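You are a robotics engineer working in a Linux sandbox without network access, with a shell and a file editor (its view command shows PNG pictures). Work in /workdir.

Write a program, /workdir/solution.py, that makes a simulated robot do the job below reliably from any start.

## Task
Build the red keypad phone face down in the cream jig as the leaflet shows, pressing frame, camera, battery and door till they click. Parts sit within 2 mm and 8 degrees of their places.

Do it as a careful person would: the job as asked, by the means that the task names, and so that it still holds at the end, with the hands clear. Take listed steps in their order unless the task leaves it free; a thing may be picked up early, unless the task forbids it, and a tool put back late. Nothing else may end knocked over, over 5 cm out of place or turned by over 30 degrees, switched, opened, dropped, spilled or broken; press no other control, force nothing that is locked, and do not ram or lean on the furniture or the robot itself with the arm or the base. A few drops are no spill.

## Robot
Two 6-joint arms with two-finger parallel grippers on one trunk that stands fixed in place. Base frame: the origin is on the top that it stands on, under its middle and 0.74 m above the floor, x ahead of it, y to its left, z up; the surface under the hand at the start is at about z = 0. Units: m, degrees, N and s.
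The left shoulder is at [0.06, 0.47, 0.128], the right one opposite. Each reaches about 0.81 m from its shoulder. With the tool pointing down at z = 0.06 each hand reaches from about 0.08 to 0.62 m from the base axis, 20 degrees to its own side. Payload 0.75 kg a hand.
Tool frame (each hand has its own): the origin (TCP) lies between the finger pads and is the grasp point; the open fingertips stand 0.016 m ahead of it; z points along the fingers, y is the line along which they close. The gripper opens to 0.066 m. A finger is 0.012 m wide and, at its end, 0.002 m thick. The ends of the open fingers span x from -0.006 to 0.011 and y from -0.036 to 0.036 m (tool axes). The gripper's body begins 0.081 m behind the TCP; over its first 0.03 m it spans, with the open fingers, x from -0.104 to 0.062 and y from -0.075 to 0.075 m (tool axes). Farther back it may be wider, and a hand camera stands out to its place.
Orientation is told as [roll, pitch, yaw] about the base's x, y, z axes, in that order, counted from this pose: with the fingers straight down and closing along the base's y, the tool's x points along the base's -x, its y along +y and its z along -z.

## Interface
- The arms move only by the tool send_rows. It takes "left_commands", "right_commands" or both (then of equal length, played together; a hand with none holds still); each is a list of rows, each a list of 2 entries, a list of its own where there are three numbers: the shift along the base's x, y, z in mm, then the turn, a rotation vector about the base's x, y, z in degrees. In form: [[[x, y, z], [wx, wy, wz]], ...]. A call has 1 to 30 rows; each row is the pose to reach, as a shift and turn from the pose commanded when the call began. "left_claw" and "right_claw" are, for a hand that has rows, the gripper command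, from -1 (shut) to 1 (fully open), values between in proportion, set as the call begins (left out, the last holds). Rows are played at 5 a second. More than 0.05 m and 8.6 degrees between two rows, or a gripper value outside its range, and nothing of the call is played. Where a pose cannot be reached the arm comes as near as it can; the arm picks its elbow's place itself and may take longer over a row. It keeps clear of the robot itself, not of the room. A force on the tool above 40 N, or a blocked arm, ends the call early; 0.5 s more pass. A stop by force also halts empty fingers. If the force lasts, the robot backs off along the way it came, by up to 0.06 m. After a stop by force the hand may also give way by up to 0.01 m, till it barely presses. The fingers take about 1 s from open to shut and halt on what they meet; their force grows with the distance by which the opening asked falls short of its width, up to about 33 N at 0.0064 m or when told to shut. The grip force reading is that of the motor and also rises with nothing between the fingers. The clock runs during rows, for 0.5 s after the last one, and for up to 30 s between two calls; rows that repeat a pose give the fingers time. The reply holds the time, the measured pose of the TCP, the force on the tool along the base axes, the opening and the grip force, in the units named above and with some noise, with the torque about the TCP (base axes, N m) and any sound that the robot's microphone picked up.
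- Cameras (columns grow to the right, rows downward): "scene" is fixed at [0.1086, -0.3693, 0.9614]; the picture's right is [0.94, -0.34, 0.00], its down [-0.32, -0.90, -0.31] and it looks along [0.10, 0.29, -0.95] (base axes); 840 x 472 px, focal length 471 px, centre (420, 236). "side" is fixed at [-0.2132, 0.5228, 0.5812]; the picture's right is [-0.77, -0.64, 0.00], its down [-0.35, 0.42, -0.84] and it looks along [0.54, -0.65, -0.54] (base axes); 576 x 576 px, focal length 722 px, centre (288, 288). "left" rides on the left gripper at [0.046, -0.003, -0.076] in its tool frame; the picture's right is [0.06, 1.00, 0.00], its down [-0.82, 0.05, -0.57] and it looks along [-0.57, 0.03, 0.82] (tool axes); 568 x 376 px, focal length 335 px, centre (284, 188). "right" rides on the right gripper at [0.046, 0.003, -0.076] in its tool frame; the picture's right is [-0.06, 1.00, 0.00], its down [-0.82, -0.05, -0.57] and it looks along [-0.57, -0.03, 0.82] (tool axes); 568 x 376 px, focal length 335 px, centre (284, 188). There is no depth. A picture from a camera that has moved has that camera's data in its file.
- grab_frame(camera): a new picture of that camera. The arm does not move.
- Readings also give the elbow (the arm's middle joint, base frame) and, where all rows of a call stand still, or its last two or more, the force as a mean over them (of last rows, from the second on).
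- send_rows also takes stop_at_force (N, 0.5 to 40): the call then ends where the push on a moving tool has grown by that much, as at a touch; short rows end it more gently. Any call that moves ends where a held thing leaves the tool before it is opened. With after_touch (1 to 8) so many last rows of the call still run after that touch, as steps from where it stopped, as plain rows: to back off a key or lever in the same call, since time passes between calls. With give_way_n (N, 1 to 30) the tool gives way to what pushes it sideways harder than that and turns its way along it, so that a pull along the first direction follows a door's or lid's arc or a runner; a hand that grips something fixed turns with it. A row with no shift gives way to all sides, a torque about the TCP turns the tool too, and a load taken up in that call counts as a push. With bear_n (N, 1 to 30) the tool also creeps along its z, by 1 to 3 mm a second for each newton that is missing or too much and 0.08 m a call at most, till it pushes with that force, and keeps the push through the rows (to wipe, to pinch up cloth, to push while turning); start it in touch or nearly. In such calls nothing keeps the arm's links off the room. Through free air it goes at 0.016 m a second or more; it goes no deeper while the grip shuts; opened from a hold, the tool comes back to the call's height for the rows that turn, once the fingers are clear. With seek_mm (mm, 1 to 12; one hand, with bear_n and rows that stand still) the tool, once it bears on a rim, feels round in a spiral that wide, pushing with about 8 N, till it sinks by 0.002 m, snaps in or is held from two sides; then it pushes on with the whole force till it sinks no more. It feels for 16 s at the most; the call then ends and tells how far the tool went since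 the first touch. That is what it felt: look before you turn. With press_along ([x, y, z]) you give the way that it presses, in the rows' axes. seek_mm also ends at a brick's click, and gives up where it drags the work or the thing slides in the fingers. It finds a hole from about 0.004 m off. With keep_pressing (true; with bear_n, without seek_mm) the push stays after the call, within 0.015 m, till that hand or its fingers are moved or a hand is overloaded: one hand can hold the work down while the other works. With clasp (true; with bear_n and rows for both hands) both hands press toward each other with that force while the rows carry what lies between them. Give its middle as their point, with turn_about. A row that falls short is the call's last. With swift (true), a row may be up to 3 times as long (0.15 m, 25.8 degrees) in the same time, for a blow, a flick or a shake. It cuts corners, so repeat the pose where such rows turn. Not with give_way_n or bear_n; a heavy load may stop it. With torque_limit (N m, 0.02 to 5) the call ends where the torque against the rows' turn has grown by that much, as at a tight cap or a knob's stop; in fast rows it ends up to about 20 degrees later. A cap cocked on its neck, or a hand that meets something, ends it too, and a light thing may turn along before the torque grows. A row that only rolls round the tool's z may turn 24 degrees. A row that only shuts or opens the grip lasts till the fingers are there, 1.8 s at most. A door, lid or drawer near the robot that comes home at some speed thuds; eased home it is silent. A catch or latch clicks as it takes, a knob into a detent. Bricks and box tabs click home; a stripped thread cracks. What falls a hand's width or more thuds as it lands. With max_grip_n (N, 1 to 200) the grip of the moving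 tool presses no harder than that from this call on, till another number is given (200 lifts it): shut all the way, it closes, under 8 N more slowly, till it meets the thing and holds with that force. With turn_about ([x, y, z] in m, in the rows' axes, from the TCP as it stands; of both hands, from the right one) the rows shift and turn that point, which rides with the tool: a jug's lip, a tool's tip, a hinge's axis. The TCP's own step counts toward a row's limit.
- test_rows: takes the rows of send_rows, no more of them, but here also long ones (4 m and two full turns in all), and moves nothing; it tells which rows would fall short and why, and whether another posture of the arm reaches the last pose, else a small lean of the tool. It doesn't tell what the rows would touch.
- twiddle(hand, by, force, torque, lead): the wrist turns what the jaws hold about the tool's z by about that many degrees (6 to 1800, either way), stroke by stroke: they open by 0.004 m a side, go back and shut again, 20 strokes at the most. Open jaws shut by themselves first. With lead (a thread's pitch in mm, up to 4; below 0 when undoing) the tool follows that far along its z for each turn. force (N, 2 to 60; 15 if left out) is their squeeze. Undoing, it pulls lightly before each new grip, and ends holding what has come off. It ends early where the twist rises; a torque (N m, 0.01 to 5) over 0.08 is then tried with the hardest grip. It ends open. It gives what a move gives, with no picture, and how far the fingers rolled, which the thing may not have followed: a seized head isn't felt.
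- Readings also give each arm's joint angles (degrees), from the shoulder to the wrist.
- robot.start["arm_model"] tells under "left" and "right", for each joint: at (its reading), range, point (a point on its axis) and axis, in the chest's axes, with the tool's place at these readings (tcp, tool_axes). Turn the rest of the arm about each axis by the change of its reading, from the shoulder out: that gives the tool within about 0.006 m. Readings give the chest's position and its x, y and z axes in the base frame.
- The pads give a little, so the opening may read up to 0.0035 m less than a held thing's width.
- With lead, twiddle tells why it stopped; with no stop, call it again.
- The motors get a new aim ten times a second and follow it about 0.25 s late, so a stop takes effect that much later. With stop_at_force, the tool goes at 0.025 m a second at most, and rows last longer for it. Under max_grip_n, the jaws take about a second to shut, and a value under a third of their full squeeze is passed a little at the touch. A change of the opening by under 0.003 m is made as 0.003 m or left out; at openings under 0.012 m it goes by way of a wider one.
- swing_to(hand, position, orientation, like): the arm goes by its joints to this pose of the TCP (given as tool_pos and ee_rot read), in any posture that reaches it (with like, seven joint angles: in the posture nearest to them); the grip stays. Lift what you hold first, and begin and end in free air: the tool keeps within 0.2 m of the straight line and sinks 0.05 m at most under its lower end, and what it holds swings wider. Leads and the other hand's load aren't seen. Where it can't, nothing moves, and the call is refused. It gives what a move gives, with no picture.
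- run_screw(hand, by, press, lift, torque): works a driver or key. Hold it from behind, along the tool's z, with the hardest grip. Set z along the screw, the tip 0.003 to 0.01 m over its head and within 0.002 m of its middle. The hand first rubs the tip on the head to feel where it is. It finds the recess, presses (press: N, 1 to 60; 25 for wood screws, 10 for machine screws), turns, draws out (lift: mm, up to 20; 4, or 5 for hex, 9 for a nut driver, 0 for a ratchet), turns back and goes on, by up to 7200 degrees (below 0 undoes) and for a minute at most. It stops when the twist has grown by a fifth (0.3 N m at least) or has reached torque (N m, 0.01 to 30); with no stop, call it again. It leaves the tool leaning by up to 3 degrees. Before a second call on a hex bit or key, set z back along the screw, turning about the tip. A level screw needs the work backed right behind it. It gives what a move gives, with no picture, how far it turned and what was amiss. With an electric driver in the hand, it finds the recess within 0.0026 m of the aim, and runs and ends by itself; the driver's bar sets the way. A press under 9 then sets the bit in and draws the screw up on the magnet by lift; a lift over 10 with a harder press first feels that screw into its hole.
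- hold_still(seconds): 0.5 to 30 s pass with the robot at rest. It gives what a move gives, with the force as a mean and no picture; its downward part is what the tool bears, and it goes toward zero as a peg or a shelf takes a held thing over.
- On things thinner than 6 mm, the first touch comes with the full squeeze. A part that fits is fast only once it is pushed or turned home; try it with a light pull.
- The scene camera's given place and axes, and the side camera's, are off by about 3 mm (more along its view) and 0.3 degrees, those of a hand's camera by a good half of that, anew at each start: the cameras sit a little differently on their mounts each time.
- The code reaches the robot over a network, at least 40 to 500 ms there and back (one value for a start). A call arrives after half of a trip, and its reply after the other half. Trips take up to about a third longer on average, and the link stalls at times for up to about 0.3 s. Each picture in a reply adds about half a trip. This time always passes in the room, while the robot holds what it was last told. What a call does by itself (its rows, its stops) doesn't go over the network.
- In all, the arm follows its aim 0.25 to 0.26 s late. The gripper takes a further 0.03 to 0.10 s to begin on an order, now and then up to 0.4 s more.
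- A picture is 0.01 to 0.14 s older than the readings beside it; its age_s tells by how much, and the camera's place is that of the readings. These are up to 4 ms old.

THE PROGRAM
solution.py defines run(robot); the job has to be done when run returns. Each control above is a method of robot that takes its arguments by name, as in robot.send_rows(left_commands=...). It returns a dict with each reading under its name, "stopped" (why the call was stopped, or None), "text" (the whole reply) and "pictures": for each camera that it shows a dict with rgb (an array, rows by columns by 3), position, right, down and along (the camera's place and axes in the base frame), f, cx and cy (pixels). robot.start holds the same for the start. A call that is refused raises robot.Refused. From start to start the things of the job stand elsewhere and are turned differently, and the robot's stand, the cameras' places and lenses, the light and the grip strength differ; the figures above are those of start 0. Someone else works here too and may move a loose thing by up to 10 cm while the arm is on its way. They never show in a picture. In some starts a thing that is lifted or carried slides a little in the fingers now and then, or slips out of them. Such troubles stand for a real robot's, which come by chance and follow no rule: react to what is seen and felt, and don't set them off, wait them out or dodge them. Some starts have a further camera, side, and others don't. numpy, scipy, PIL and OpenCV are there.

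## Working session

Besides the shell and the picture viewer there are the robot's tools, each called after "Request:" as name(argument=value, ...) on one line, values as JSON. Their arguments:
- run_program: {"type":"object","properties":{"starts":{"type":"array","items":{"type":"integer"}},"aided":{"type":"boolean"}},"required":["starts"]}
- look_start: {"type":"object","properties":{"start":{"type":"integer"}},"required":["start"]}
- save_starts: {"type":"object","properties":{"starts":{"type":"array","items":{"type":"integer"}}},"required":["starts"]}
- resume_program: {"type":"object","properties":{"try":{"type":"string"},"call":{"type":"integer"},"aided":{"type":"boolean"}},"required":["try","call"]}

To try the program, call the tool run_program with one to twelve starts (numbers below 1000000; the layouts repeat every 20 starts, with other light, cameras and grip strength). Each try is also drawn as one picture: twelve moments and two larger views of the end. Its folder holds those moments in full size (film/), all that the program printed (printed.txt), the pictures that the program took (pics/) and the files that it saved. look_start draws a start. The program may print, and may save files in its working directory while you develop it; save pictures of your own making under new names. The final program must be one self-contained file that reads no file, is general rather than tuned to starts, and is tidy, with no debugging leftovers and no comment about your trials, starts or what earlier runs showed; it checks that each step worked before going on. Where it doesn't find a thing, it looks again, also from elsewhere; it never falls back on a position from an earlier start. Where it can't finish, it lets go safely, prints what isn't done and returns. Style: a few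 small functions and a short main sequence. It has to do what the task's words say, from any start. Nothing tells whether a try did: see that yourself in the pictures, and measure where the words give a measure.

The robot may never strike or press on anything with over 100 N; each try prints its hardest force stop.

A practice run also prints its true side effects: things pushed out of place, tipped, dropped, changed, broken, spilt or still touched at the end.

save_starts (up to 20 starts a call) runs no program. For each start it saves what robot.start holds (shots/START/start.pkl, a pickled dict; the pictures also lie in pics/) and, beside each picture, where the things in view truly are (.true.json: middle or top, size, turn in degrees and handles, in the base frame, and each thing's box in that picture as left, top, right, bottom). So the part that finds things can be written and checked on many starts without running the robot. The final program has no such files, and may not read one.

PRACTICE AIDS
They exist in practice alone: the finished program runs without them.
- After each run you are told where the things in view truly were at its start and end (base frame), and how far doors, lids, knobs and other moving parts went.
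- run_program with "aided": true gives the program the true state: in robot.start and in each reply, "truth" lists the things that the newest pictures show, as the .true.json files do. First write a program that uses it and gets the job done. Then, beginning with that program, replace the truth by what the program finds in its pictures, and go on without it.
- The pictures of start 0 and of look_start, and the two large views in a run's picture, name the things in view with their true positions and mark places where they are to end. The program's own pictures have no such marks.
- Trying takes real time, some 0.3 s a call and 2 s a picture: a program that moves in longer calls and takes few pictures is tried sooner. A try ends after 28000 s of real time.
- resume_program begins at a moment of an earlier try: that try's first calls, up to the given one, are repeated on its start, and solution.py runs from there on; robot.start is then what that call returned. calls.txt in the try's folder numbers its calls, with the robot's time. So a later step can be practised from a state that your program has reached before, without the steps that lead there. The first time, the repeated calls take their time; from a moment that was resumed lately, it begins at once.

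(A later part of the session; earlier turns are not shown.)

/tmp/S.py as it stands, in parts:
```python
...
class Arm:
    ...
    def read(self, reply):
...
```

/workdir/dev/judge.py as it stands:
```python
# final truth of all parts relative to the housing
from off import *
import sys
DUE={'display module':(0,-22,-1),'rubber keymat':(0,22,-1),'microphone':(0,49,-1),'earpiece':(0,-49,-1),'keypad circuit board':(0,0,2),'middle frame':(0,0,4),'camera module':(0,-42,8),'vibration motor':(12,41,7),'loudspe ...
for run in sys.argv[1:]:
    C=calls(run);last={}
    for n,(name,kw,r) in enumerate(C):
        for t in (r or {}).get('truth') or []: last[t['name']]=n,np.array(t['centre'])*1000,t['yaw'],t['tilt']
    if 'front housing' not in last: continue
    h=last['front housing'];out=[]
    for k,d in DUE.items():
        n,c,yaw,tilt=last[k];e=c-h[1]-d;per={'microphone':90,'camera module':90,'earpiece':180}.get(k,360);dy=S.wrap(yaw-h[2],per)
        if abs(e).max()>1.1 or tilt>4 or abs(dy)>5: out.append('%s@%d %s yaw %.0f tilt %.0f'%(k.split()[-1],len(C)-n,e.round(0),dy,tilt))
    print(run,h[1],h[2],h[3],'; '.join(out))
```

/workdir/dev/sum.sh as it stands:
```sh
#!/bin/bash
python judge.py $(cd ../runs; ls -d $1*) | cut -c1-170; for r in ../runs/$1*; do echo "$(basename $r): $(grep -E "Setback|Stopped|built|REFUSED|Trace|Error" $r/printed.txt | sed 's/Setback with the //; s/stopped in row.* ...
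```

Request:
run_program(starts=[112,113,114,115,116,117], aided=true)

```text
start 112: the program ran to its end; ended at 1322 s after 847 calls; force stops 0; side effects: none; picture: runs/061_start112/film.png
truly, at the start (base frame, m): front housing middle [0.179, 0.114, 0.02], turned -92.0 degrees; rubber keymat middle [0.259, 0.148, 0.018], turned -92.0 degrees; display module middle [0.256, 0.072, 0.018], turned -92.0 degrees; earpiece middle [0.201, -0.206, 0.018], turned -113.0 degrees; microphone middle [0.182, -0.252, 0.018], turned -113.0 degrees; keypad circuit board middle [0.337, 0.108, 0.017], turned -92.0 degrees; loudspeaker middle [0.27, -0.234, 0.018], turned -113.0 degrees; vibration motor middle [0.249, -0.285, 0.018], turned -113.0 degrees; sim card middle [0.23, -0.331, 0.016], turned -113.0 degrees; middle frame middle [0.306, -0.081, 0.005], turned -97.0 degrees; camera module middle [0.163, -0.298, 0.019], turned -113.0 degrees; keypad battery middle [0.323, -0.31, 0.019], turned -113.0 degrees; battery door middle [0.378, -0.086, 0.004], turned -88.0 degrees; housing parts rest middle [0.259, 0.111, 0.008], turned -92.0 degrees; small parts rest middle [0.258, -0.283, 0.008], turned -113.0 degrees; keypad phone leaflet middle [0.542, -0.166, 0.133], turned -91.0 degrees
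truly, at the end (base frame, m): front housing middle [0.21, -0.09, 0.016], turned -90.0 degrees; rubber keymat middle [0.21, -0.068, 0.015], turned -90.0 degrees; display module middle [0.21, -0.112, 0.015], turned -90.0 degrees; earpiece middle [0.21, -0.139, 0.015], turned -89.0 degrees; keypad circuit board middle [0.21, -0.09, 0.018], turned -90.0 degrees; loudspeaker middle [0.201, -0.05, 0.024], turned -89.0 degrees; vibration motor middle [0.222, -0.05, 0.023], turned -88.0 degrees; sim card middle [0.209, -0.091, 0.022], turned -90.0 degrees; middle frame middle [0.21, -0.09, 0.02], turned -90.0 degrees; camera module middle [0.21, -0.132, 0.024], turned -90.0 degrees; keypad battery middle [0.21, -0.09, 0.025], turned -90.0 degrees; battery door middle [0.21, -0.09, 0.025], turned -90.0 degrees; copper contact plate middle [0.268, 0.36, 0.021], turned -90.0 degrees; spring plate middle [0.19, 0.36, 0.018], turned -90.0 degrees; circuit parts rest middle [0.268, 0.325, 0.008], turned -90.0 degrees; charging board middle [0.346, 0.36, 0.021], turned -90.0 degrees

start 113: the program ran to its end; ended at 1253 s after 735 calls; force stops 0; side effects: none; picture: runs/061_start113/film.png
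truly, at the start (base frame, m): front housing middle [0.131, 0.231, 0.02], turned -89.0 degrees; rubber keymat middle [0.208, 0.27, 0.018], turned -89.0 degrees; display module middle [0.209, 0.194, 0.018], turned -89.0 degrees; earpiece middle [0.186, -0.144, 0.018], turned -84.0 degrees; keypad circuit board middle [0.289, 0.235, 0.017], turned -89.0 degrees; loudspeaker middle [0.259, -0.136, 0.018], turned -84.0 degrees; vibration motor middle [0.265, -0.191, 0.018], turned -84.0 degrees; sim card middle [0.27, -0.241, 0.016], turned -84.0 degrees; middle frame middle [0.339, -0.014, 0.005], turned -95.0 degrees; camera module middle [0.196, -0.243, 0.019], turned -84.0 degrees; keypad battery middle [0.342, -0.178, 0.019], turned -84.0 degrees; battery door middle [0.426, -0.01, 0.004], turned -88.0 degrees; small parts rest middle [0.272, -0.185, 0.008], turned -84.0 degrees; housing parts rest middle [0.211, 0.233, 0.008], turned -89.0 degrees; keypad phone leaflet middle [0.579, -0.048, 0.133], turned -88.0 degrees; button cap middle [0.34, 0.365, 0.015], turned -90.0 degrees
truly, at the end (base frame, m): front housing middle [0.26, 0.01, 0.016], turned -90.0 degrees; rubber keymat middle [0.26, 0.032, 0.015], turned -90.0 degrees; display module middle [0.26, -0.012, 0.015], turned -90.0 degrees; earpiece middle [0.26, -0.039, 0.015], turned -89.0 degrees; keypad circuit board middle [0.261, 0.01, 0.018], turned -90.0 degrees; loudspeaker middle [0.251, 0.051, 0.024], turned -90.0 degrees; vibration motor middle [0.272, 0.051, 0.023], turned -89.0 degrees; sim card middle [0.26, 0.01, 0.022], turned -90.0 degrees; middle frame middle [0.26, 0.01, 0.02], turned -90.0 degrees; camera module middle [0.26, -0.032, 0.024], turned -90.0 degrees; keypad battery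 middle [0.26, 0.01, 0.025], turned -90.0 degrees; battery door middle [0.26, 0.01, 0.025], turned -90.0 degrees; charge indicator middle [0.235, 0.365, 0.014], turned -90.0 degrees; torch module middle [0.29, 0.365, 0.014], turned -90.0 degrees; spring plate middle [0.24, 0.46, 0.018], turned -90.0 degrees; copper contact plate middle [0.318, 0.46, 0.021], turned -90.0 degrees

start 114: the program ran to its end; ended at 2488 s after 1609 calls; force stops 0; side effects: none; picture: runs/061_start114/film.png
truly, at the start (base frame, m): front housing middle [0.244, 0.222, 0.02], turned -97.0 degrees; rubber keymat middle [0.327, 0.249, 0.018], turned -97.0 degrees; display module middle [0.317, 0.173, 0.018], turned -97.0 degrees; keypad circuit board middle [0.401, 0.202, 0.017], turned -97.0 degrees; loudspeaker middle [0.339, -0.162, 0.018], turned -106.0 degrees; vibration motor middle [0.324, -0.215, 0.018], turned -106.0 degrees; sim card middle [0.31, -0.263, 0.016], turned -106.0 degrees; middle frame middle [0.127, -0.154, 0.005], turned 99.0 degrees; camera module middle [0.241, -0.238, 0.019], turned -106.0 degrees; keypad battery middle [0.4, -0.232, 0.019], turned -106.0 degrees; battery door middle [0.364, 0.023, 0.004], turned -65.0 degrees; housing parts rest middle [0.324, 0.212, 0.008], turned -97.0 degrees; small parts rest middle [0.333, -0.212, 0.008], turned -106.0 degrees; keypad phone leaflet middle [0.605, 0.081, 0.133], turned -93.0 degrees; button cap middle [0.34, 0.365, 0.015], turned -90.0 degrees; port cover middle [0.395, 0.365, 0.02], turned -90.0 degrees
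truly, at the end (base frame, m): front housing middle [0.26, 0.01, 0.016], turned -90.0 degrees; rubber keymat middle [0.261, 0.032, 0.015], turned -90.0 degrees; keypad circuit board middle [0.261, 0.01, 0.02], turned -90.0 degrees; loudspeaker middle [0.339, -0.162, 0.018], turned -106.0 degrees; vibration motor middle [0.324, -0.215, 0.018], turned -106.0 degrees; sim card middle [0.31, -0.263, 0.016], turned -106.0 degrees; middle frame middle [0.127, -0.154, 0.005], turned 99.0 degrees; camera module middle [0.24, -0.238, 0.019], turned -106.0 degrees; keypad battery middle [0.4, -0.232, 0.019], turned -106.0 degrees; battery door middle [0.364, 0.023, 0.004], turned -65.0 degrees; charge indicator middle [0.235, 0.365, 0.014], turned -90.0 degrees; torch module middle [0.29, 0.365, 0.014], turned -90.0 degrees; spring plate middle [0.24, 0.46, 0.018], turned -90.0 degrees; copper contact plate middle [0.318, 0.46, 0.021], turned -90.0 degrees; button cap middle [0.34, 0.365, 0.015], turned -90.0 degrees; circuit parts rest middle [0.318, 0.425, 0.008], turned -90.0 degrees

start 115: the program ran to its end; ended at 1119 s after 717 calls; force stops 0; side effects: none; picture: runs/061_start115/film.png
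truly, at the start (base frame, m): front housing middle [0.192, 0.19, 0.02], turned -85.0 degrees; rubber keymat middle [0.267, 0.233, 0.018], turned -85.0 degrees; display module middle [0.273, 0.158, 0.018], turned -85.0 degrees; keypad circuit board middle [0.35, 0.203, 0.017], turned -85.0 degrees; loudspeaker middle [0.328, -0.111, 0.018], turned -96.0 degrees; vibration motor middle [0.322, -0.166, 0.018], turned -96.0 degrees; sim card middle [0.316, -0.216, 0.016], turned -96.0 degrees; middle frame middle [0.123, -0.199, 0.005], turned -81.0 degrees; keypad battery middle [0.4, -0.169, 0.019], turned -96.0 degrees; battery door middle [0.377, 0.017, 0.004], turned -13.0 degrees; housing parts rest middle [0.272, 0.197, 0.008], turned -85.0 degrees; small parts rest middle [0.33, -0.162, 0.008], turned -96.0 degrees; keypad phone leaflet middle [0.603, 0.09, 0.133], turned -89.0 degrees; button cap middle [0.34, 0.365, 0.015], turned -90.0 degrees; port cover middle [0.395, 0.365, 0.02], turned -90.0 degrees; torch module middle [0.29, 0.365, 0.014], turned -90.0 degrees
truly, at the end (base frame, m): front housing middle [0.26, 0.01, 0.016], turned -90.0 degrees; rubber keymat middle [0.26, 0.032, 0.015], turned -90.0 degrees; display module middle [0.259, -0.012, 0.015], turned -90.0 degrees; keypad circuit board middle [0.259, 0.01, 0.018], turned -90.0 degrees; loudspeaker middle [0.251, 0.051, 0.024], turned -92.0 degrees; sim card middle [0.259, 0.009, 0.022], turned -90.0 degrees; middle frame middle [0.26, 0.01, 0.02], turned -90.0 degrees; keypad battery middle [0.26, 0.01, 0.025], turned -91.0 degrees; battery door middle [0.26, 0.01, 0.025], turned -90.0 degrees; charge indicator middle [0.235, 0.365, 0.014], turned -90.0 degrees; torch module middle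 [0.29, 0.365, 0.014], turned -90.0 degrees; spring plate middle [0.24, 0.46, 0.018], turned -90.0 degrees; copper contact plate middle [0.318, 0.46, 0.021], turned -90.0 degrees; button cap middle [0.34, 0.365, 0.015], turned -90.0 degrees; circuit parts rest middle [0.318, 0.425, 0.008], turned -90.0 degrees; port cover middle [0.395, 0.365, 0.02], turned -90.0 degrees

start 116: the program ran to its end; ended at 1269 s after 682 calls; force stops 0; side effects: none; picture: runs/061_start116/film.png
truly, at the start (base frame, m): front housing middle [0.249, 0.158, 0.02], turned -99.0 degrees; rubber keymat middle [0.331, 0.183, 0.018], turned -99.0 degrees; display module middle [0.32, 0.108, 0.018], turned -99.0 degrees; earpiece middle [0.292, -0.183, 0.018], turned -123.0 degrees; microphone middle [0.264, -0.225, 0.018], turned -123.0 degrees; keypad circuit board middle [0.405, 0.135, 0.017], turned -99.0 degrees; loudspeaker middle [0.353, -0.224, 0.018], turned -123.0 degrees; vibration motor middle [0.323, -0.27, 0.018], turned -123.0 degrees; sim card middle [0.296, -0.312, 0.016], turned -123.0 degrees; middle frame middle [0.357, -0.02, 0.005], turned -99.0 degrees; camera module middle [0.237, -0.267, 0.019], turned -123.0 degrees; keypad battery middle [0.391, -0.308, 0.019], turned -123.0 degrees; battery door middle [0.451, -0.035, 0.004], turned 72.0 degrees; small parts rest middle [0.333, -0.27, 0.008], turned -123.0 degrees; housing parts rest middle [0.328, 0.146, 0.008], turned -99.0 degrees; button cap middle [0.34, 0.315, 0.015], turned -90.0 degrees
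truly, at the end (base frame, m): front housing middle [0.26, -0.04, 0.016], turned -90.0 degrees; rubber keymat middle [0.26, -0.018, 0.015], turned -90.0 degrees; display module middle [0.259, -0.062, 0.015], turned -91.0 degrees; keypad circuit board middle [0.26, -0.04, 0.018], turned -90.0 degrees; loudspeaker middle [0.25, 0.0, 0.024], turned -91.0 degrees; sim card middle [0.26, -0.04, 0.022], turned -90.0 degrees; middle frame middle [0.26, -0.04, 0.02], turned -90.0 degrees; keypad battery middle [0.26, -0.04, 0.025], turned -90.0 degrees; battery door middle [0.26, -0.04, 0.025], turned -90.0 degrees; spring plate middle [0.24, 0.41, 0.018], turned -90.0 degrees; copper contact plate middle [0.318, 0.41, 0.021], turned -90.0 degrees; charge indicator middle [0.235, 0.315, 0.014], turned -90.0 degrees; torch module middle [0.29, 0.315, 0.014], turned -90.0 degrees; circuit parts rest middle [0.318, 0.375, 0.008], turned -90.0 degrees; button cap middle [0.34, 0.315, 0.015], turned -90.0 degrees; charging board middle [0.396, 0.41, 0.021], turned -90.0 degrees

start 117: the program ran to its end; ended at 1205 s after 819 calls; force stops 0; side effects: none; picture: runs/061_start117/film.png
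truly, at the start (base frame, m): front housing middle [0.138, 0.193, 0.02], turned -86.0 degrees; rubber keymat middle [0.214, 0.236, 0.018], turned -86.0 degrees; display module middle [0.219, 0.16, 0.018], turned -86.0 degrees; earpiece middle [0.29, -0.155, 0.018], turned -92.0 degrees; keypad circuit board middle [0.296, 0.205, 0.017], turned -86.0 degrees; loudspeaker middle [0.364, -0.158, 0.018], turned -92.0 degrees; vibration motor middle [0.362, -0.213, 0.018], turned -92.0 degrees; sim card middle [0.361, -0.263, 0.016], turned -92.0 degrees; middle frame middle [0.156, -0.145, 0.005], turned 119.0 degrees; camera module middle [0.287, -0.255, 0.019], turned -92.0 degrees; keypad battery middle [0.44, -0.21, 0.019], turned -92.0 degrees; battery door middle [0.407, -0.003, 0.004], turned 105.0 degrees; small parts rest middle [0.37, -0.208, 0.008], turned -92.0 degrees; housing parts rest middle [0.218, 0.199, 0.008], turned -86.0 degrees; keypad phone leaflet middle [0.59, 0.132, 0.133], turned -84.0 degrees; button cap middle [0.34, 0.365, 0.015], turned -90.0 degrees
truly, at the end (base frame, m): front housing middle [0.26, 0.01, 0.016], turned -90.0 degrees; rubber keymat middle [0.26, 0.032, 0.015], turned -90.0 degrees; display module middle [0.26, -0.011, 0.015], turned -90.0 degrees; earpiece middle [0.26, -0.039, 0.015], turned -90.0 degrees; keypad circuit board middle [0.26, 0.011, 0.018], turned -90.0 degrees; loudspeaker middle [0.251, 0.052, 0.024], turned -90.0 degrees; vibration motor middle [0.272, 0.051, 0.023], turned -91.0 degrees; sim card middle [0.26, 0.01, 0.022], turned -91.0 degrees; middle frame middle [0.26, 0.01, 0.02], turned -90.0 degrees; camera module middle [0.26, -0.031, 0.024], turned -89.0 degrees; keypad battery middle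 [0.26, 0.011, 0.025], turned -90.0 degrees; battery door middle [0.26, 0.011, 0.025], turned -90.0 degrees; charge indicator middle [0.235, 0.365, 0.014], turned -90.0 degrees; torch module middle [0.29, 0.365, 0.014], turned -90.0 degrees; spring plate middle [0.24, 0.46, 0.018], turned -90.0 degrees; copper contact plate middle [0.318, 0.46, 0.021], turned -90.0 degrees
```

```bash
cd /workdir/dev; ./sum.sh 061 | cut -c1-900
```

```text
061_start112 [210. -90.  16.] -90.0 0 
061_start113 [260.  10.  16.] -90.0 0 
061_start114 [260.  10.  16.] -90.0 0 microphone@1 [-2.  0.  2.] yaw 0 tilt 90; board@1 [1. 0. 2.] yaw 0 tilt 3; frame@1 [-133. -164.  -15.] yaw -171 tilt 0; module@1 [ -
061_start115 [260.  10.  16.] -90.0 0 
061_start116 [260. -40.  16.] -90.0 0 
061_start117 [260.  10.  16.] -90.0 0 
061_start112: 1 front housing: dropped on purpose|1 keymat: dropped on purpose|1 keymat: the fingers do not get round it|1 keymat: it could only be drawn toward its seat|1 middle frame: dropped on purpose|1 battery: dropped on purpose|1 battery door: dropped on purpose|1 The phone is built.|
061_start113: 1 front housing: dropped on purpose|1 display: dropped on purpose|1 keymat: dropped on purpose|1 circuit board: dropped on purpose|1 SIM card: dropped on purpose|1 SIM card: the fingers missed it|1 SIM card: it could only be drawn toward its seat|1 battery: dropped on purpose|1 battery door: dropped on purpose|1 The phone is built.|
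061_start114: 1 front housing: dropped on purpose|1 microphone: the fingers missed it|1 microphone: it could only be drawn toward its seat|1 microphone: the fingers missed it|1 circuit board: dropped on purpose|1 circuit board: the fingers missed it|1 circuit board: it could only be drawn toward its seat|1 circuit board: the fingers missed it|1 circuit board: it could only be drawn toward its seat|1 circuit board: the fingers missed it|1 circuit board: it could only be drawn toward its seat|1 Stopped: the circuit board does not go in.  |
061_start115: 1 display: dropped on purpose|1 keymat: dropped on purpose|1 circuit board: dropped on purpose|1 circuit board: the fingers missed it|1 circuit board: it could only be drawn toward its seat|1 circuit board: the fingers missed it|1 circuit board: it could only be drawn toward its seat|1 middle frame: dropped on purpose|1 SIM card: dropped on purpose|1 The phone is built.|
061_start116: 1 front housing: dropped on purpose|1 display: dropped on purpose|1 keymat: dropped on purpose|1 battery: dropped on purpose|1 battery door: dropped on purpose|1 The phone is built.|
061_start117: 1 front housing: dropped on purpose|1 front housing: SLIP|1 display: dropped on purpose|1 keymat: dropped on purpose|1 circuit board: dropped on purpose|1 SIM card: dropped on purpose|1 SIM card: the fingers missed it|1 SIM card: it could only be drawn toward its seat|1 SIM card: the fingers missed it|1 battery: dropped on purpose|1 battery door: dropped on purpose|1 The phone is built.|
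```

```bash
cd /workdir; awk '/FIT.* keymat/,/DROP.*circuit board/' runs/061_start114/printed.txt | cut -c1-190 | head -130
```

```text
FIT #176 t290 keymat
   rec #180 microphone 1.00 [ 258.2  -192.     15.07   -0.14   -0.01 -103.77]
   rec #183 microphone 1.00 [ 257.64 -191.78   15.56   -0.08    0.01 -106.82]
   tri 1.00 [ 257.6  -191.96   15.87   -0.17   -0.37 -105.42]
 located #183 microphone right [ 257.6  -191.96   15.87 -105.42] true [ 254. -190.   16.   19. -106.    0.]
   settle True 6 calls [ 0.46 -0.13 -0.05 -0.18 -0.02 -0.17]
 picked #191 width 7.0 force 16.6 hold [ -0.35  -0.     0.08   0.    -8.96 180.  ]
   aim #193 0.88 hold [  0.3   -0.02   0.05  -0.01  -8.95 180.  ] on seat [-0.4  -1.4  10.66 -0.15 -0.55  0.24] base [-0.51  0.11  0.01] true [259.  60.  24.  27. -90.   1.]
   settle True 2 calls [-0.04 -0.93 -1.12  0.12  0.12  0.15]
   settle True 4 calls [ 0.2   0.11 -0.28  0.18  0.23  0.14]
   aim #200 0.88 hold [  0.32  -0.04   0.09  -0.02  -8.94 180.  ] on seat [-0.42 -0.27  3.8  -0.19 -0.21  0.2 ] base [-0.51  0.11  0.01] true [260.  60.  17.  21. -90.   1.]
   settle True 7 calls [ 0.32 -0.16  0.4   0.22  0.01  0.16]
   aim #208 0.88 hold [  0.28  -0.03   0.15  -0.02  -8.92 180.  ] on seat [-0.25  0.1   4.17 -0.2  -0.05  0.25] base [-0.51  0.11  0.01] true [260.  59.  18.  21. -90.   1.]
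 inspect #213 miss 1.13 0.75 0.79 [-0.96 -0.75 -5.45] true [259.  59.  17.  20. -89.   4.]
   settle True 2 calls [-0.03  0.29  0.42  0.1   0.18 -0.31]
   drag [ 0.76 -0.95] 5 [ 2.69 -1.02 -0.16]
 press #225 height 3.09 F 3
 inspect #227 miss 5.27 0.25 0.57 [ 0.37  5.25 -0.2 ] true [264.  58.  14.  20. -88.  25.]
   rec #229 microphone 0.86 [ 264.68   57.56   15.62  -26.15   21.76 -102.05]
   rec #232 microphone 0.86 [264.61  55.64  16.91 -22.91  -8.01 -91.65]
   tri 0.86 [264.86  56.46  16.02 -22.12  -0.49 -88.88]
 located #232 microphone right [264.86  56.46  16.02 -88.88] true [264.  58.  14.  20. -88.  25.]
   settle True 3 calls [ 0.78  0.07  0.66 -0.06 -0.14  0.47]
   settle False 8 calls [ 1.57  0.08  0.6  -0.15 -0.54  0.4 ]
Setback with the microphone: the fingers missed it
 inspect #252 miss 1.66 0.71 0.68 [-0.    1.46 -2.88] true [262.  59.  13.  19. -90.  18.]
   settle True 4 calls [ 0.27  0.48  0.27 -0.02  0.    0.01]
   drag [-1.46 -0.02] 5 [-8.18 -0.37 -2.05]
 press #266 height -0.99 F 3
 inspect #268 miss 1.91 0.71 0.75 [-0.4   1.62  4.18] true [262.  59.  13.  19. -89.  19.]
   settle True 7 calls [ 0.31 -0.41 -0.79  0.12  0.06 -0.21]
 press #280 height 1.50 F 3
 inspect #282 miss 1.19 0.71 0.71 [-0.1   1.1   1.29] true [261.  59.  13.  19. -90.  17.]
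   settle True 5 calls [-0.17  0.55 -0.79  0.28  0.5   0.01]
   drag [-1.09 -0.12] 4 [-2.51 -0.24 -0.56]
 press #296 height 0.80 F 3
 inspect #298 miss 1.45 0.75 0.79 [-0.12  1.2   3.58] true [261.  59.  13.  19. -90.  17.]
   settle True 2 calls [-0.16 -0.51 -0.37  0.1   0.37 -0.26]
 press #305 height 1.66 F 3
 inspect #307 miss 1.43 0.75 0.79 [-0.11  1.07  5.07] true [261.  59.  13.  19. -90.  17.]
   settle True 7 calls [-0.44  0.09  0.03  0.09  0.09  0.01]
   drag [-1.07 -0.12] 4 [-2.28 -0.64 -0.07]
 press #323 height 1.06 F 3
 inspect #326 miss 1.53 0.71 0.79 [-0.33  1.12  5.83] true [262.  59.  13.  19. -91.  16.]
   settle True 3 calls [ 0.   -0.41  0.23  0.18  0.21 -0.24]
 press #334 height 1.62 F 3
 inspect #336 miss 1.10 0.71 0.71 [-0.22  1.08  0.23] true [261.  59.  13.  19. -91.  16.]
   rec #338 microphone 0.86 [257.69  52.85  23.42   0.13   0.1  -86.56]
   rec #341 microphone 0.86 [262.63  53.31  20.04  20.95   0.06 -97.06]
   tri 0.89 [262.44  56.07  15.7   14.87   0.61 -92.95]
 located #341 microphone right [262.44  56.07  15.7  -92.95] true [261.  59.  13.  19. -91.  16.]
   settle True 1 calls [ 0.45 -0.74  0.36  0.01 -0.23 -0.15]
   drag [-1.77  0.83] 7 [-4.23 -0.45 -0.42]
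 shoved #354 microphone [258.18  52.54  14.66 -92.95]
Setback with the microphone: it could only be drawn toward its seat
   rec #358 microphone 0.82 [263.56  55.66  15.96  21.46   0.98 -91.88]
   rec #361 microphone 0.86 [263.06  56.22  15.41  21.     3.26 -97.53]
   tri 0.79 [262.92  56.63  14.75  18.31   2.25 -92.61]
 located #361 microphone right [262.92  56.63  14.75 -92.61] true [261.  59.  13.  19. -90.  16.]
   settle True 2 calls [ 0.59 -0.33  0.5   0.01 -0.2  -0.4 ]
   settle False 8 calls [ 1.92 -0.49  0.91 -0.1  -0.7  -0.17]
Setback with the microphone: the fingers missed it
 inspect #380 miss inf 0.36 0.18 [0. 0. 0.] true [258.  58.  13.  21. -94.  90.]
   rec #382 microphone None None
   examine failed #382 [262.92  56.63  16.   -92.61] true [258.  58.  13.  21. -94.  90.]
   rec #390 microphone None None
   examine failed #390 [253.44   5.55  16.   -92.61] true [258.  58.  13.  21. -94.  90.]
   rec #399 microphone None None
   examine failed #399 [233.53  61.45  16.   -92.61] true [258.  58.  13.  21. -94.  90.]
   rec #407 microphone None None
   examine failed #407 [231.49  61.07  16.   -92.61] true [258.  58.  13.  21. -94.  90.]
   rec #409 microphone None None
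   examine failed #409 [231.11 -36.93  16.   -92.61] true [258.  58.  13.  21. -94.  90.]
   rec #413 microphone None None
   examine failed #413 [ 273.18 -144.81   16.   -105.46] true [258.  58.  13.  21. -94.  90.]
   rec #419 microphone 0.57 [ 416.08  198.42   -1.69  -22.1   -13.12 -109.04]
   rec #422 microphone None None
   examine failed #422 [410.17 214.33   0.   -79.75] true [258.  58.  13.  21. -94.  90.]
   rec #424 microphone None None
   examine failed #424 [ 416.08  198.42   -1.69 -109.04] true [258.  58.  13.  21. -94.  90.]
   rec #426 microphone 0.71 [ 427.83  219.29   -1.23  -25.24   -5.84 -102.15]
   rec #429 microphone None None
   examine failed #429 [423.37 235.34   0.   -79.75] true [258.  58.  13.  21. -94.  90.]
   rec #431 microphone 0.57 [ 423.66  224.66    3.83  -26.38   -9.5  -145.77]
   rec #434 microphone None None
   examine failed #434 [ 427.83  219.29   -1.23 -102.15] true [258.  58.  13.  21. -94.  90.]
   rec #436 microphone 0.64 [ 424.91  223.76    3.09  -21.71   -8.65 -146.31]
   rec #439 microphone None None
   examine failed #439 [ 423.66  224.66    3.83 -145.77] true [258.  58.  13.  21. -94.  90.]
   rec #443 microphone 0.61 [ 409.55  209.68    2.58  -30.16   -5.98 -113.75]
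   rec #446 microphone 0.61 [ 403.92  204.9    -4.96   31.44   36.35 -144.08]
   tri 0.20 [ 404.25  209.73   14.08    5.65    8.99 -118.24]
   examine failed #446 [414.95 206.95   0.   -79.75] true [258.  58.  13.  21. -94.  90.]
   rec #448 microphone 0.61 [ 407.36  194.47   -8.99  -24.38  -29.99 -140.62]
   rec #451 microphone 0.71 [ 401.22  208.17  -13.11   21.33   43.68 -158.9 ]
   tri 0.24 [404.36 210.41  14.46 -23.17  25.54 157.94]
   examine failed #451 [ 403.92  204.9    -4.96 -144.08] true [258.  58.  13.  21. -94.  90.]
TROUBLE looked too long for the microphone
   rec #455 earpiece 1.00 [ 270.57 -144.02   15.97    0.05    0.26 -104.8 ]
   rec #458 earpiece 1.00 [ 270.34 -143.96   16.4     0.06    0.63 -105.41]
   tri 1.00 [ 270.34 -143.88   16.41   -0.26    3.17 -105.19]
 located #458 earpiece right [ 270.34 -143.88   16.41 -105.19] true [ 268. -142.   16.   19. -106.    0.]
   settle True 6 calls [-0.73  0.35 -0.06 -0.01  0.3   0.28]
 picked #466 width 11.2 force 11.1 hold [  0.49  -0.     0.95   0.     0.21 180.  ]
   aim #468 0.81 hold [  0.33  -0.03   0.93  -0.01   0.2  180.  ] on seat [ 1.19 -0.7  10.85 -0.31 -0.38  0.11] base [ 0.13  0.02 -0.07] true [259. -40.  23.  26. -90.   0.]
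   settle True 2 calls [ 0.18 -0.67 -0.87  0.14  0.28 -0.08]
   settle True 5 calls [-0.08 -0.2   0.64  0.12  0.18 -0.08]
   aim #476 0.81 hold [   0.36   -0.04    0.95   -0.01    0.21 -180.  ] on seat [-0.1   0.24  4.78 -0.11 -0.21 -0.09] base [ 0.25 -0.02 -0.06] true [260. -39.  17.  20. -90.   0.]
 inspect #480 miss 0.41 0.68 0.68 [0.41 0.2  0.23] true [260. -40.  13.  16. -90.   0.]
   settle True 2 calls [ 0.36 -0.52 -0.88  0.02 -0.19 -0.24]
 press #487 height 0.20 F 3
 inspect #489 miss 0.67 0.56 0.59 [ 0.67 -0.28 -0.84] true [260. -40.  13.  16. -90.   0.]
FIT #489 t785 earpiece
 inspect #492 miss 0.44 0.98 0.98 [-0.21 -0.31 -0.38] true [260. -12.  13.  16. -90.   0.]
RECHECK #492 display
 inspect #495 miss 0.46 0.97 0.97 [0.07 0.36 0.3 ] true [260.  31.  13.  17. -90.   0.]
RECHECK #495 keymat
 inspect #498 miss inf 0.21 0.21 [0. 0. 0.] true [258.  58.  13.  21. -94.  90.]
 inspect #500 miss inf 0.32 0.14 [0. 0. 0.] true [258.  58.  13.  21. -94.  90.]
   rec #504 microphone 0.75 [396.01 203.32 -17.58 -25.26  11.15 177.45]
   rec #507 microphone 0.64 [ 393.68  211.28  -18.55    0.67   32.78 -176.05]
   tri 0.21 [ 397.62  211.28   -4.27  -11.75   28.89 -179.96]
   examine failed #507 [ 401.22  208.17  -13.11 -158.9 ] true [258.  58.  13.  21. -94.  90.]
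   rec #509 microphone 0.61 [385.2  225.57 -13.91 -36.67 -15.59 160.  ]
   rec #512 microphone 0.57 [394.48 208.68 -15.71  18.85 -43.77 152.81]
   tri 0.00 [386.57 208.27 -54.28 -19.81 -20.19 163.41]
   examine failed #512 [ 393.68  211.28  -18.55 -176.05] true [258.  58.  13.  21. -94.  90.]
   rec #515 microphone 0.68 [406.71 218.24 -19.68  17.37  30.12 123.23]
   rec #518 microphone 0.68 [419.91 216.07 -19.7   28.19  39.19 121.87]
   tri 0.00 [419.64 216.14 -21.66  16.19  47.01 111.73]
```

```bash
cd /workdir/dev; cat > st2.py <<'E'
import glob,re,sys,collections,numpy as np
cnt=collections.Counter();bad=collections.Counter();offs=collections.defaultdict(list)
for f in sorted(glob.glob('../runs/0*/printed.txt')):
    run=f.split('/')[2]
    if int(run[:3])<int(sys.argv[1]): continue
    L=open(f).read().split('\n');seg=[]
    for l in L:
        if l.startswith('RECHECK'): seg=[];continue
        if l.startswith(('FIT','TROUBLE','Stopped')):
            name=' '.join(l.split()[3:]) if l.startswith('FIT') else l[:45]
            cnt[name]+=1
            ins=[x for x in seg if x.startswith(' inspect')];dr=[x for x in seg if x.startswith('   drag')]
            ia=[i for i,x in enumerate(seg) if x.startswith(' inspect')]
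            if name in('microphone','earpiece','camera','vibration motor','loudspeaker') or 'microphone' in name:
                if len(ins)>2 or dr:
                    bad[name]+=1;print(run,name)
                    for x in seg[max(0,ia[0]-1):][:26]:
                        if x.startswith((' inspect','   drag',' press','   aim','Setback')): print('    ',re.sub(' +',' ',x)[:200])
            seg=[]
        else: seg.append(l)
print(cnt,bad)
E
python st2.py 41 | cut -c1-200
```

```text
041_start8 loudspeaker
     Setback with the loudspeaker: dropped on purpose
      inspect #598 miss inf 0.19 0.29 [0. 0. 0.] true [254. -78. 23. 27. -90. 0.]
      aim #612 0.83 hold [ 0.58 0.05 -2.25 0.03 -0.04 -180. ] on seat [ 2.36 -5.85 9.57 -0.36 -0.72 0.36] base [ 0.45 -0.15 -0.09] true [ 245. -52. 31. 36. -102. 1.]
      aim #622 0.88 hold [ 0.53 0.01 -2.14 0.03 -0.01 -180. ] on seat [ 0.02 -0.07 2.81 0.11 0.32 -0.24] base [ 0.45 -0.07 0.03] true [ 251. -49. 24. 29. -102. 1.]
      inspect #626 miss 0.14 0.60 0.60 [ 0.04 -0.14 -0. ] true [ 251. -49. 21. 26. -102. 0.]
      press #632 height -0.65 F 3
      inspect #634 miss 0.63 0.58 0.58 [ 0.63 -0.39 0. ] true [ 251. -50. 21. 26. -102. 0.]
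042_start12 loudspeaker
     Setback with the loudspeaker: dropped on purpose
      inspect #626 miss 7.70 0.27 0.81 [-7.7 -7.22 -0. ] true [194. -42. 24. 28. -72. 0.]
      aim #643 0.79 hold [ 0.25 -0.09 -0.87 -0.04 0.01 180. ] on seat [ 0.37 0.16 13.61 0.2 0.15 -0.08] base [ 0.49 -0.05 0.03] true [201. -50. 35. 40. -72. 0.]
      aim #649 0.79 hold [ 0.26 -0.08 -0.87 -0.04 0.02 180. ] on seat [ 0.29 -0.14 3.56 -0. -0.05 -0.03] base [ 0.48 -0.06 0.01] true [201. -50. 25. 30. -72. 0.]
      inspect #653 miss 0.32 0.60 0.60 [ 0.32 -0.15 -0. ] true [201. -50. 21. 26. -73. 0.]
      press #661 height -0.59 F 3
      inspect #663 miss 0.53 0.60 0.60 [ 0.53 -0.36 0. ] true [201. -50. 21. 26. -73. 0.]
042_start3 camera
      aim #690 0.92 hold [ 2.56 -0.04 -0.65 -0.02 0.1 180. ] on seat [ 0.02 -0.18 3.45 0.04 -0.13 -0.03] base [ 0.44 0.11 -0.01] true [ 260. -133. 25. 31. -1. 0.]
      inspect #694 miss 0.47 0.55 0.55 [ 0.47 -0.16 -0. ] true [ 260. -133. 23. 28. 2. 0.]
      press #701 height -0.21 F 8
      inspect #703 miss 0.08 0.55 0.55 [-0.08 0.08 0. ] true [ 260. -132. 21. 27. 2. 0.]
043_start13 camera
      aim #356 0.88 hold [ -1.3 -0.05 0.61 -0.05 0.05 180. ] on seat [ 0.06 -0.33 3.05 -0.16 -0.32 0.23] base [ 0.28 -0.27 -0.03] true [259. -32. 24. 30. -90. 1.]
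      inspect #360 miss 0.92 0.55 0.59 [ 0.48 -0.3 7.79] true [259. -32. 23. 28. -90. 0.]
      drag [0.31 0.47] 10 [1.51 1.15 0.24]
      press #376 height -0.25 F 3
      inspect #378 miss 0.13 0.68 0.70 [ 0.11 0.13 -0.06] true [260. -32. 21. 27. -90. 0.]
043_start15 camera
      aim #342 0.88 hold [ 0.09 0.08 1. 0.07 -0.1 -180. ] on seat [0.04 0.32 3.85 0.09 0.07 0.09] base [ 0.01 -0.4 0.02] true [260. -32. 25. 31. -90. 0.]
      inspect #346 miss 0.92 0.55 0.59 [ 0.38 0.38 -6.89] true [260. -32. 23. 28. -91. 0.]
      drag [-0.37 0.38] 7 [-2.06 1.36 -0.05]
      press #362 height -0.35 F 8
      inspect #364 miss 0.05 0.61 0.61 [ 0.05 -0. 0.63] true [260. -32. 21. 27. -90. 0.]
043_start21 earpiece
      aim #209 0.81 hold [ 0.97 -0.04 0.76 0.01 0.26 -179.92] on seat [-0.31 -0.06 4.06 -0.12 -0.28 0.05] base [ 0.25 -0.16 0.04] true [260. -39. 17. 20. -90. 0.]
      inspect #213 miss 0.25 0.59 0.59 [-0.21 0.14 1.85] true [260. -39. 13. 18. -91. 17.]
      press #219 height 1.19 F 3
      inspect #221 miss 0.42 0.74 0.74 [ 0.42 -0.04 -0.1 ] true [260. -40. 13. 16. -90. 0.]
      drag [0.03 0.42] 11 [-1.52 3.48 -0.06]
      press #238 height -0.47 F 3
      inspect #240 miss 0.43 0.68 0.68 [-0.33 -0.43 -0.05] true [259. -38. 13. 16. -90. 0.]
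      press #247 height -0.47 F 3
      inspect #249 miss 0.43 0.65 0.65 [ 0.43 -0.33 0.03] true [259. -39. 13. 16. -90. 0.]
044_start39 microphone
      aim #175 0.88 hold [ -0.74 -0.01 0.68 0.01 -6. 180. ] on seat [-0.23 -0.21 4.78 0.21 -0.26 0.12] base [-0.64 -0.36 0.02] true [259. 60. 18. 21. -90. 2.]
      inspect #180 miss 0.49 0.61 0.71 [-0.49 -0.11 -5.35] true [259. 59. 13. 18. -90. 15.]
      press #187 height 1.82 F 3
      inspect #189 miss 0.15 0.61 0.61 [ 0.09 -0.14 -0.15] true [260. 59. 13. 16. -90. 0.]
      drag [0.14 0.09] 8 [ 1.67 0.27 -0.19]
      press #205 height 0.08 F 3
      inspect #207 miss 0.12 0.75 0.75 [ 0.06 -0.09 -0.33] true [260. 59. 13. 16. -90. 0.]
      press #215 height -0.16 F 3
      inspect #218 miss 0.17 0.75 0.75 [ 0.17 -0.09 -1. ] true [260. 58. 13. 16. -90. 0.]
047_start48 microphone
      aim #201 0.88 hold [ -0.07 -0.02 0.56 -0.01 -0.16 -180. ] on seat [ 0.1 -0.15 4.01 -0.03 -0.34 0.13] base [-0.29 -0.38 0.03] true [259. -41. 16. 20. -90. 1.]
      inspect #205 miss 0.51 0.68 0.71 [-0.51 -0.1 4.94] true [259. -41. 13. 18. -90. 15.]
      press #213 height 0.91 F 3
      inspect #215 miss 0.63 0.79 0.79 [-0.63 0.03 0.72] true [260. -40. 13. 18. -90. 15.]
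      drag [-0.04 -0.63] 8 [ 0.51 -2.87 -1.36]
      press #231 height -0.36 F 3
      inspect #233 miss 0.83 0.64 0.75 [ 0.5 0.35 -6.85] true [261. -42. 13. 16. -90. 0.]
      press #240 height -0.67 F 3
      inspect #242 miss 0.82 0.64 0.68 [0.49 0.33 7.05] true [261. -42. 13. 16. -90. 0.]
056_start60 microphone
      aim #173 1.00 hold [ 0.22 0.01 0.17 0.02 -8.92 -180. ] on seat [-0.33 0.07 3.41 0.15 0.2 -0.22] base [-0.43 -0.17 -0. ] true [260. 60. 16. 20. -91. 3.]
      inspect #178 miss 0.93 0.64 0.75 [ 0.09 -0.3 -9.05] true [260. 59. 13. 16. -91. 0.]
      drag [0.3 0.09] 9 [ 1.68 0.01 -0.25]
      press #194 height -0.64 F 3
      inspect #197 miss 0.43 0.71 0.64 [ 0.43 0.16 -0.59] true [260. 58. 13. 16. -90. 0.]
      press #208 height 0.09 F 3
      inspect #210 miss 0.54 0.68 0.79 [ 0.47 0.19 -4.95] true [260. 58. 13. 16. -90. 0.]
056_start65 microphone
      aim #190 0.88 hold [ 0.9 0.01 0.38 0.02 -5.88 -180. ] on seat [-0.28 -0.13 3.95 0.12 -0.44 0.1 ] base [-0.54 -0.31 0.03] true [260. 60. 17. 20. -90. 1.]
      inspect #195 miss 0.60 0.68 0.61 [-0.6 0.03 -1.33] true [260. 59. 13. 18. -90. 15.]
      press #205 height 1.54 F 3
      inspect #207 miss 0.27 0.79 0.75 [-0.27 -0.07 -0.78] true [259. 59. 13. 18. -90. 14.]
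      drag [ 0.06 -0.27] 7 [ 0.72 -1.48 0.06]
      press #222 height -0.56 F 3
      inspect #224 miss 0.51 0.71 0.75 [ 0.43 -0.06 6.45] true [260. 58. 13. 16. -90. 0.]
      press #232 height -0.31 F 3
      inspect #234 miss 0.40 0.75 0.75 [ 0.4 -0.01 1.71] true [260. 58. 13. 16. -90. 0.]
056_start69 vibration motor
      aim #413 0.38 hold [ -6.49 -0.04 0.46 -0. -6. 180. ] on seat [ 0.27 0.14 3.49 -0.03 0.01 0.11] base [ 0.29 -0.34 -0.1 ] true [272. 59. 23. 30. -60. 19.]
      inspect #418 miss inf 0.22 0.42 [0. 0. 0.] true [272. 60. 23. 27. -61. 0.]
      aim #432 0.88 hold [ 1.15 -0.04 -0.07 -0.02 -11.57 180. ] on seat [-0.54 0.59 13.82 -0.06 -0.07 0.23] base [ 0.4 -0.2 -0.15] true [273. 52. 34. 37. -59. 0.]
      aim #440 0.88 hold [ 1.13 -0.04 -0.05 -0.05 -11.57 180. ] on seat [ 0.14 0.32 5.01 -0.09 -0.24 0. ] base [ 0.43 -0.28 -0.12] true [272. 51. 25. 29. -60. 1.]
      inspect #445 miss 0.35 0.75 0.64 [-0.35 0.1 0. ] true [272. 51. 21. 25. -59. 0.]
      press #454 height 0.16 F 3
      inspect #456 miss 0.50 0.58 0.58 [ 0.5 0.04 -0. ] true [272. 50. 21. 25. -59. 0.]
056_start70 microphone
      aim #161 0.75 hold [ 0.2 0.05 0.3 0.01 -5.81 -180. ] on seat [-0.22 0.15 4.14 0.03 -0.16 0.04] base [-0.38 0.32 -0. ] true [261. 59. 18. 21. -90. 3.]
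      inspect #166 miss 0.83 0.75 0.71 [-0.83 0.38 3.37] true [261. 60. 13. 18. -92. 15.]
      press #175 height 1.34 F 3
      inspect #177 miss 0.69 0.68 0.64 [-0.69 0.35 -0.22] true [261. 60. 13. 18. -92. 15.]
      drag [-0.35 -0.69] 8 [-1.62 -2.45 -1.21]
      press #193 height -0.27 F 3
      inspect #195 miss 0.28 0.79 0.79 [-0.13 -0.28 -0.1 ] true [260. 59. 13. 16. -89. 0.]
      press #205 height -0.49 F 3
      inspect #207 miss 0.37 0.75 0.71 [ 0.07 -0.36 0.05] true [259. 58. 13. 16. -90. 0.]
059_start104 microphone
      aim #180 0.81 hold [ -0.51 -0.08 0.75 -0.03 0.13 -180. ] on seat [ 0.29 -0.37 3.79 -0.02 -0.15 -0.03] base [-0.51 -0.37 0.03] true [259. -41. 17. 20. -90. 1.]
      inspect #184 miss 0.55 0.75 0.75 [-0.55 0.15 0.08] true [260. -41. 13. 18. -90. 15.]
      press #191 height 1.52 F 3
      inspect #193 miss 0.11 0.68 0.68 [-0.11 0.03 -0.51] true [260. -41. 13. 18. -90. 11.]
      drag [-0.03 -0.11] 6 [-0.51 -1.12 0.11]
      press #206 height -0.32 F 3
      inspect #208 miss 0.58 0.68 0.64 [ 0.58 -0.23 -1.14] true [259. -42. 13. 16. -90. 0.]
      press #215 height -0.04 F 3
      inspect #217 miss 0.65 0.71 0.79 [ 0.55 -0.18 -6.67] true [260. -42. 13. 16. -90. 0.]
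061_start114 TROUBLE looked too long for the microphone
      aim #208 0.88 hold [ 0.28 -0.03 0.15 -0.02 -8.92 180. ] on seat [-0.25 0.1 4.17 -0.2 -0.05 0.25] base [-0.51 0.11 0.01] true [260. 59. 18. 21. -90. 1.]
      inspect #213 miss 1.13 0.75 0.79 [-0.96 -0.75 -5.45] true [259. 59. 17. 20. -89. 4.]
      drag [ 0.76 -0.95] 5 [ 2.69 -1.02 -0.16]
      press #225 height 3.09 F 3
      inspect #227 miss 5.27 0.25 0.57 [ 0.37 5.25 -0.2 ] true [264. 58. 14. 20. -88. 25.]
     Setback with the microphone: the fingers missed it
      inspect #252 miss 1.66 0.71 0.68 [-0. 1.46 -2.88] true [262. 59. 13. 19. -90. 18.]
      drag [-1.46 -0.02] 5 [-8.18 -0.37 -2.05]
      press #266 height -0.99 F 3
      inspect #268 miss 1.91 0.71 0.75 [-0.4 1.62 4.18] true [262. 59. 13. 19. -89. 19.]
      press #280 height 1.50 F 3
      inspect #282 miss 1.19 0.71 0.71 [-0.1 1.1 1.29] true [261. 59. 13. 19. -90. 17.]
      drag [-1.09 -0.12] 4 [-2.51 -0.24 -0.56]
      press #296 height 0.80 F 3
      inspect #298 miss 1.45 0.75 0.79 [-0.12 1.2 3.58] true [261. 59. 13. 19. -90. 17.]
Counter({'front housing': 70, 'display': 70, 'keymat': 70, 'earpiece': 70, 'microphone': 69, 'circuit board': 69, 'middle frame': 69, 'SIM card': 68, 'loudspeaker': 64, 'battery': 64, 'battery door': 
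```

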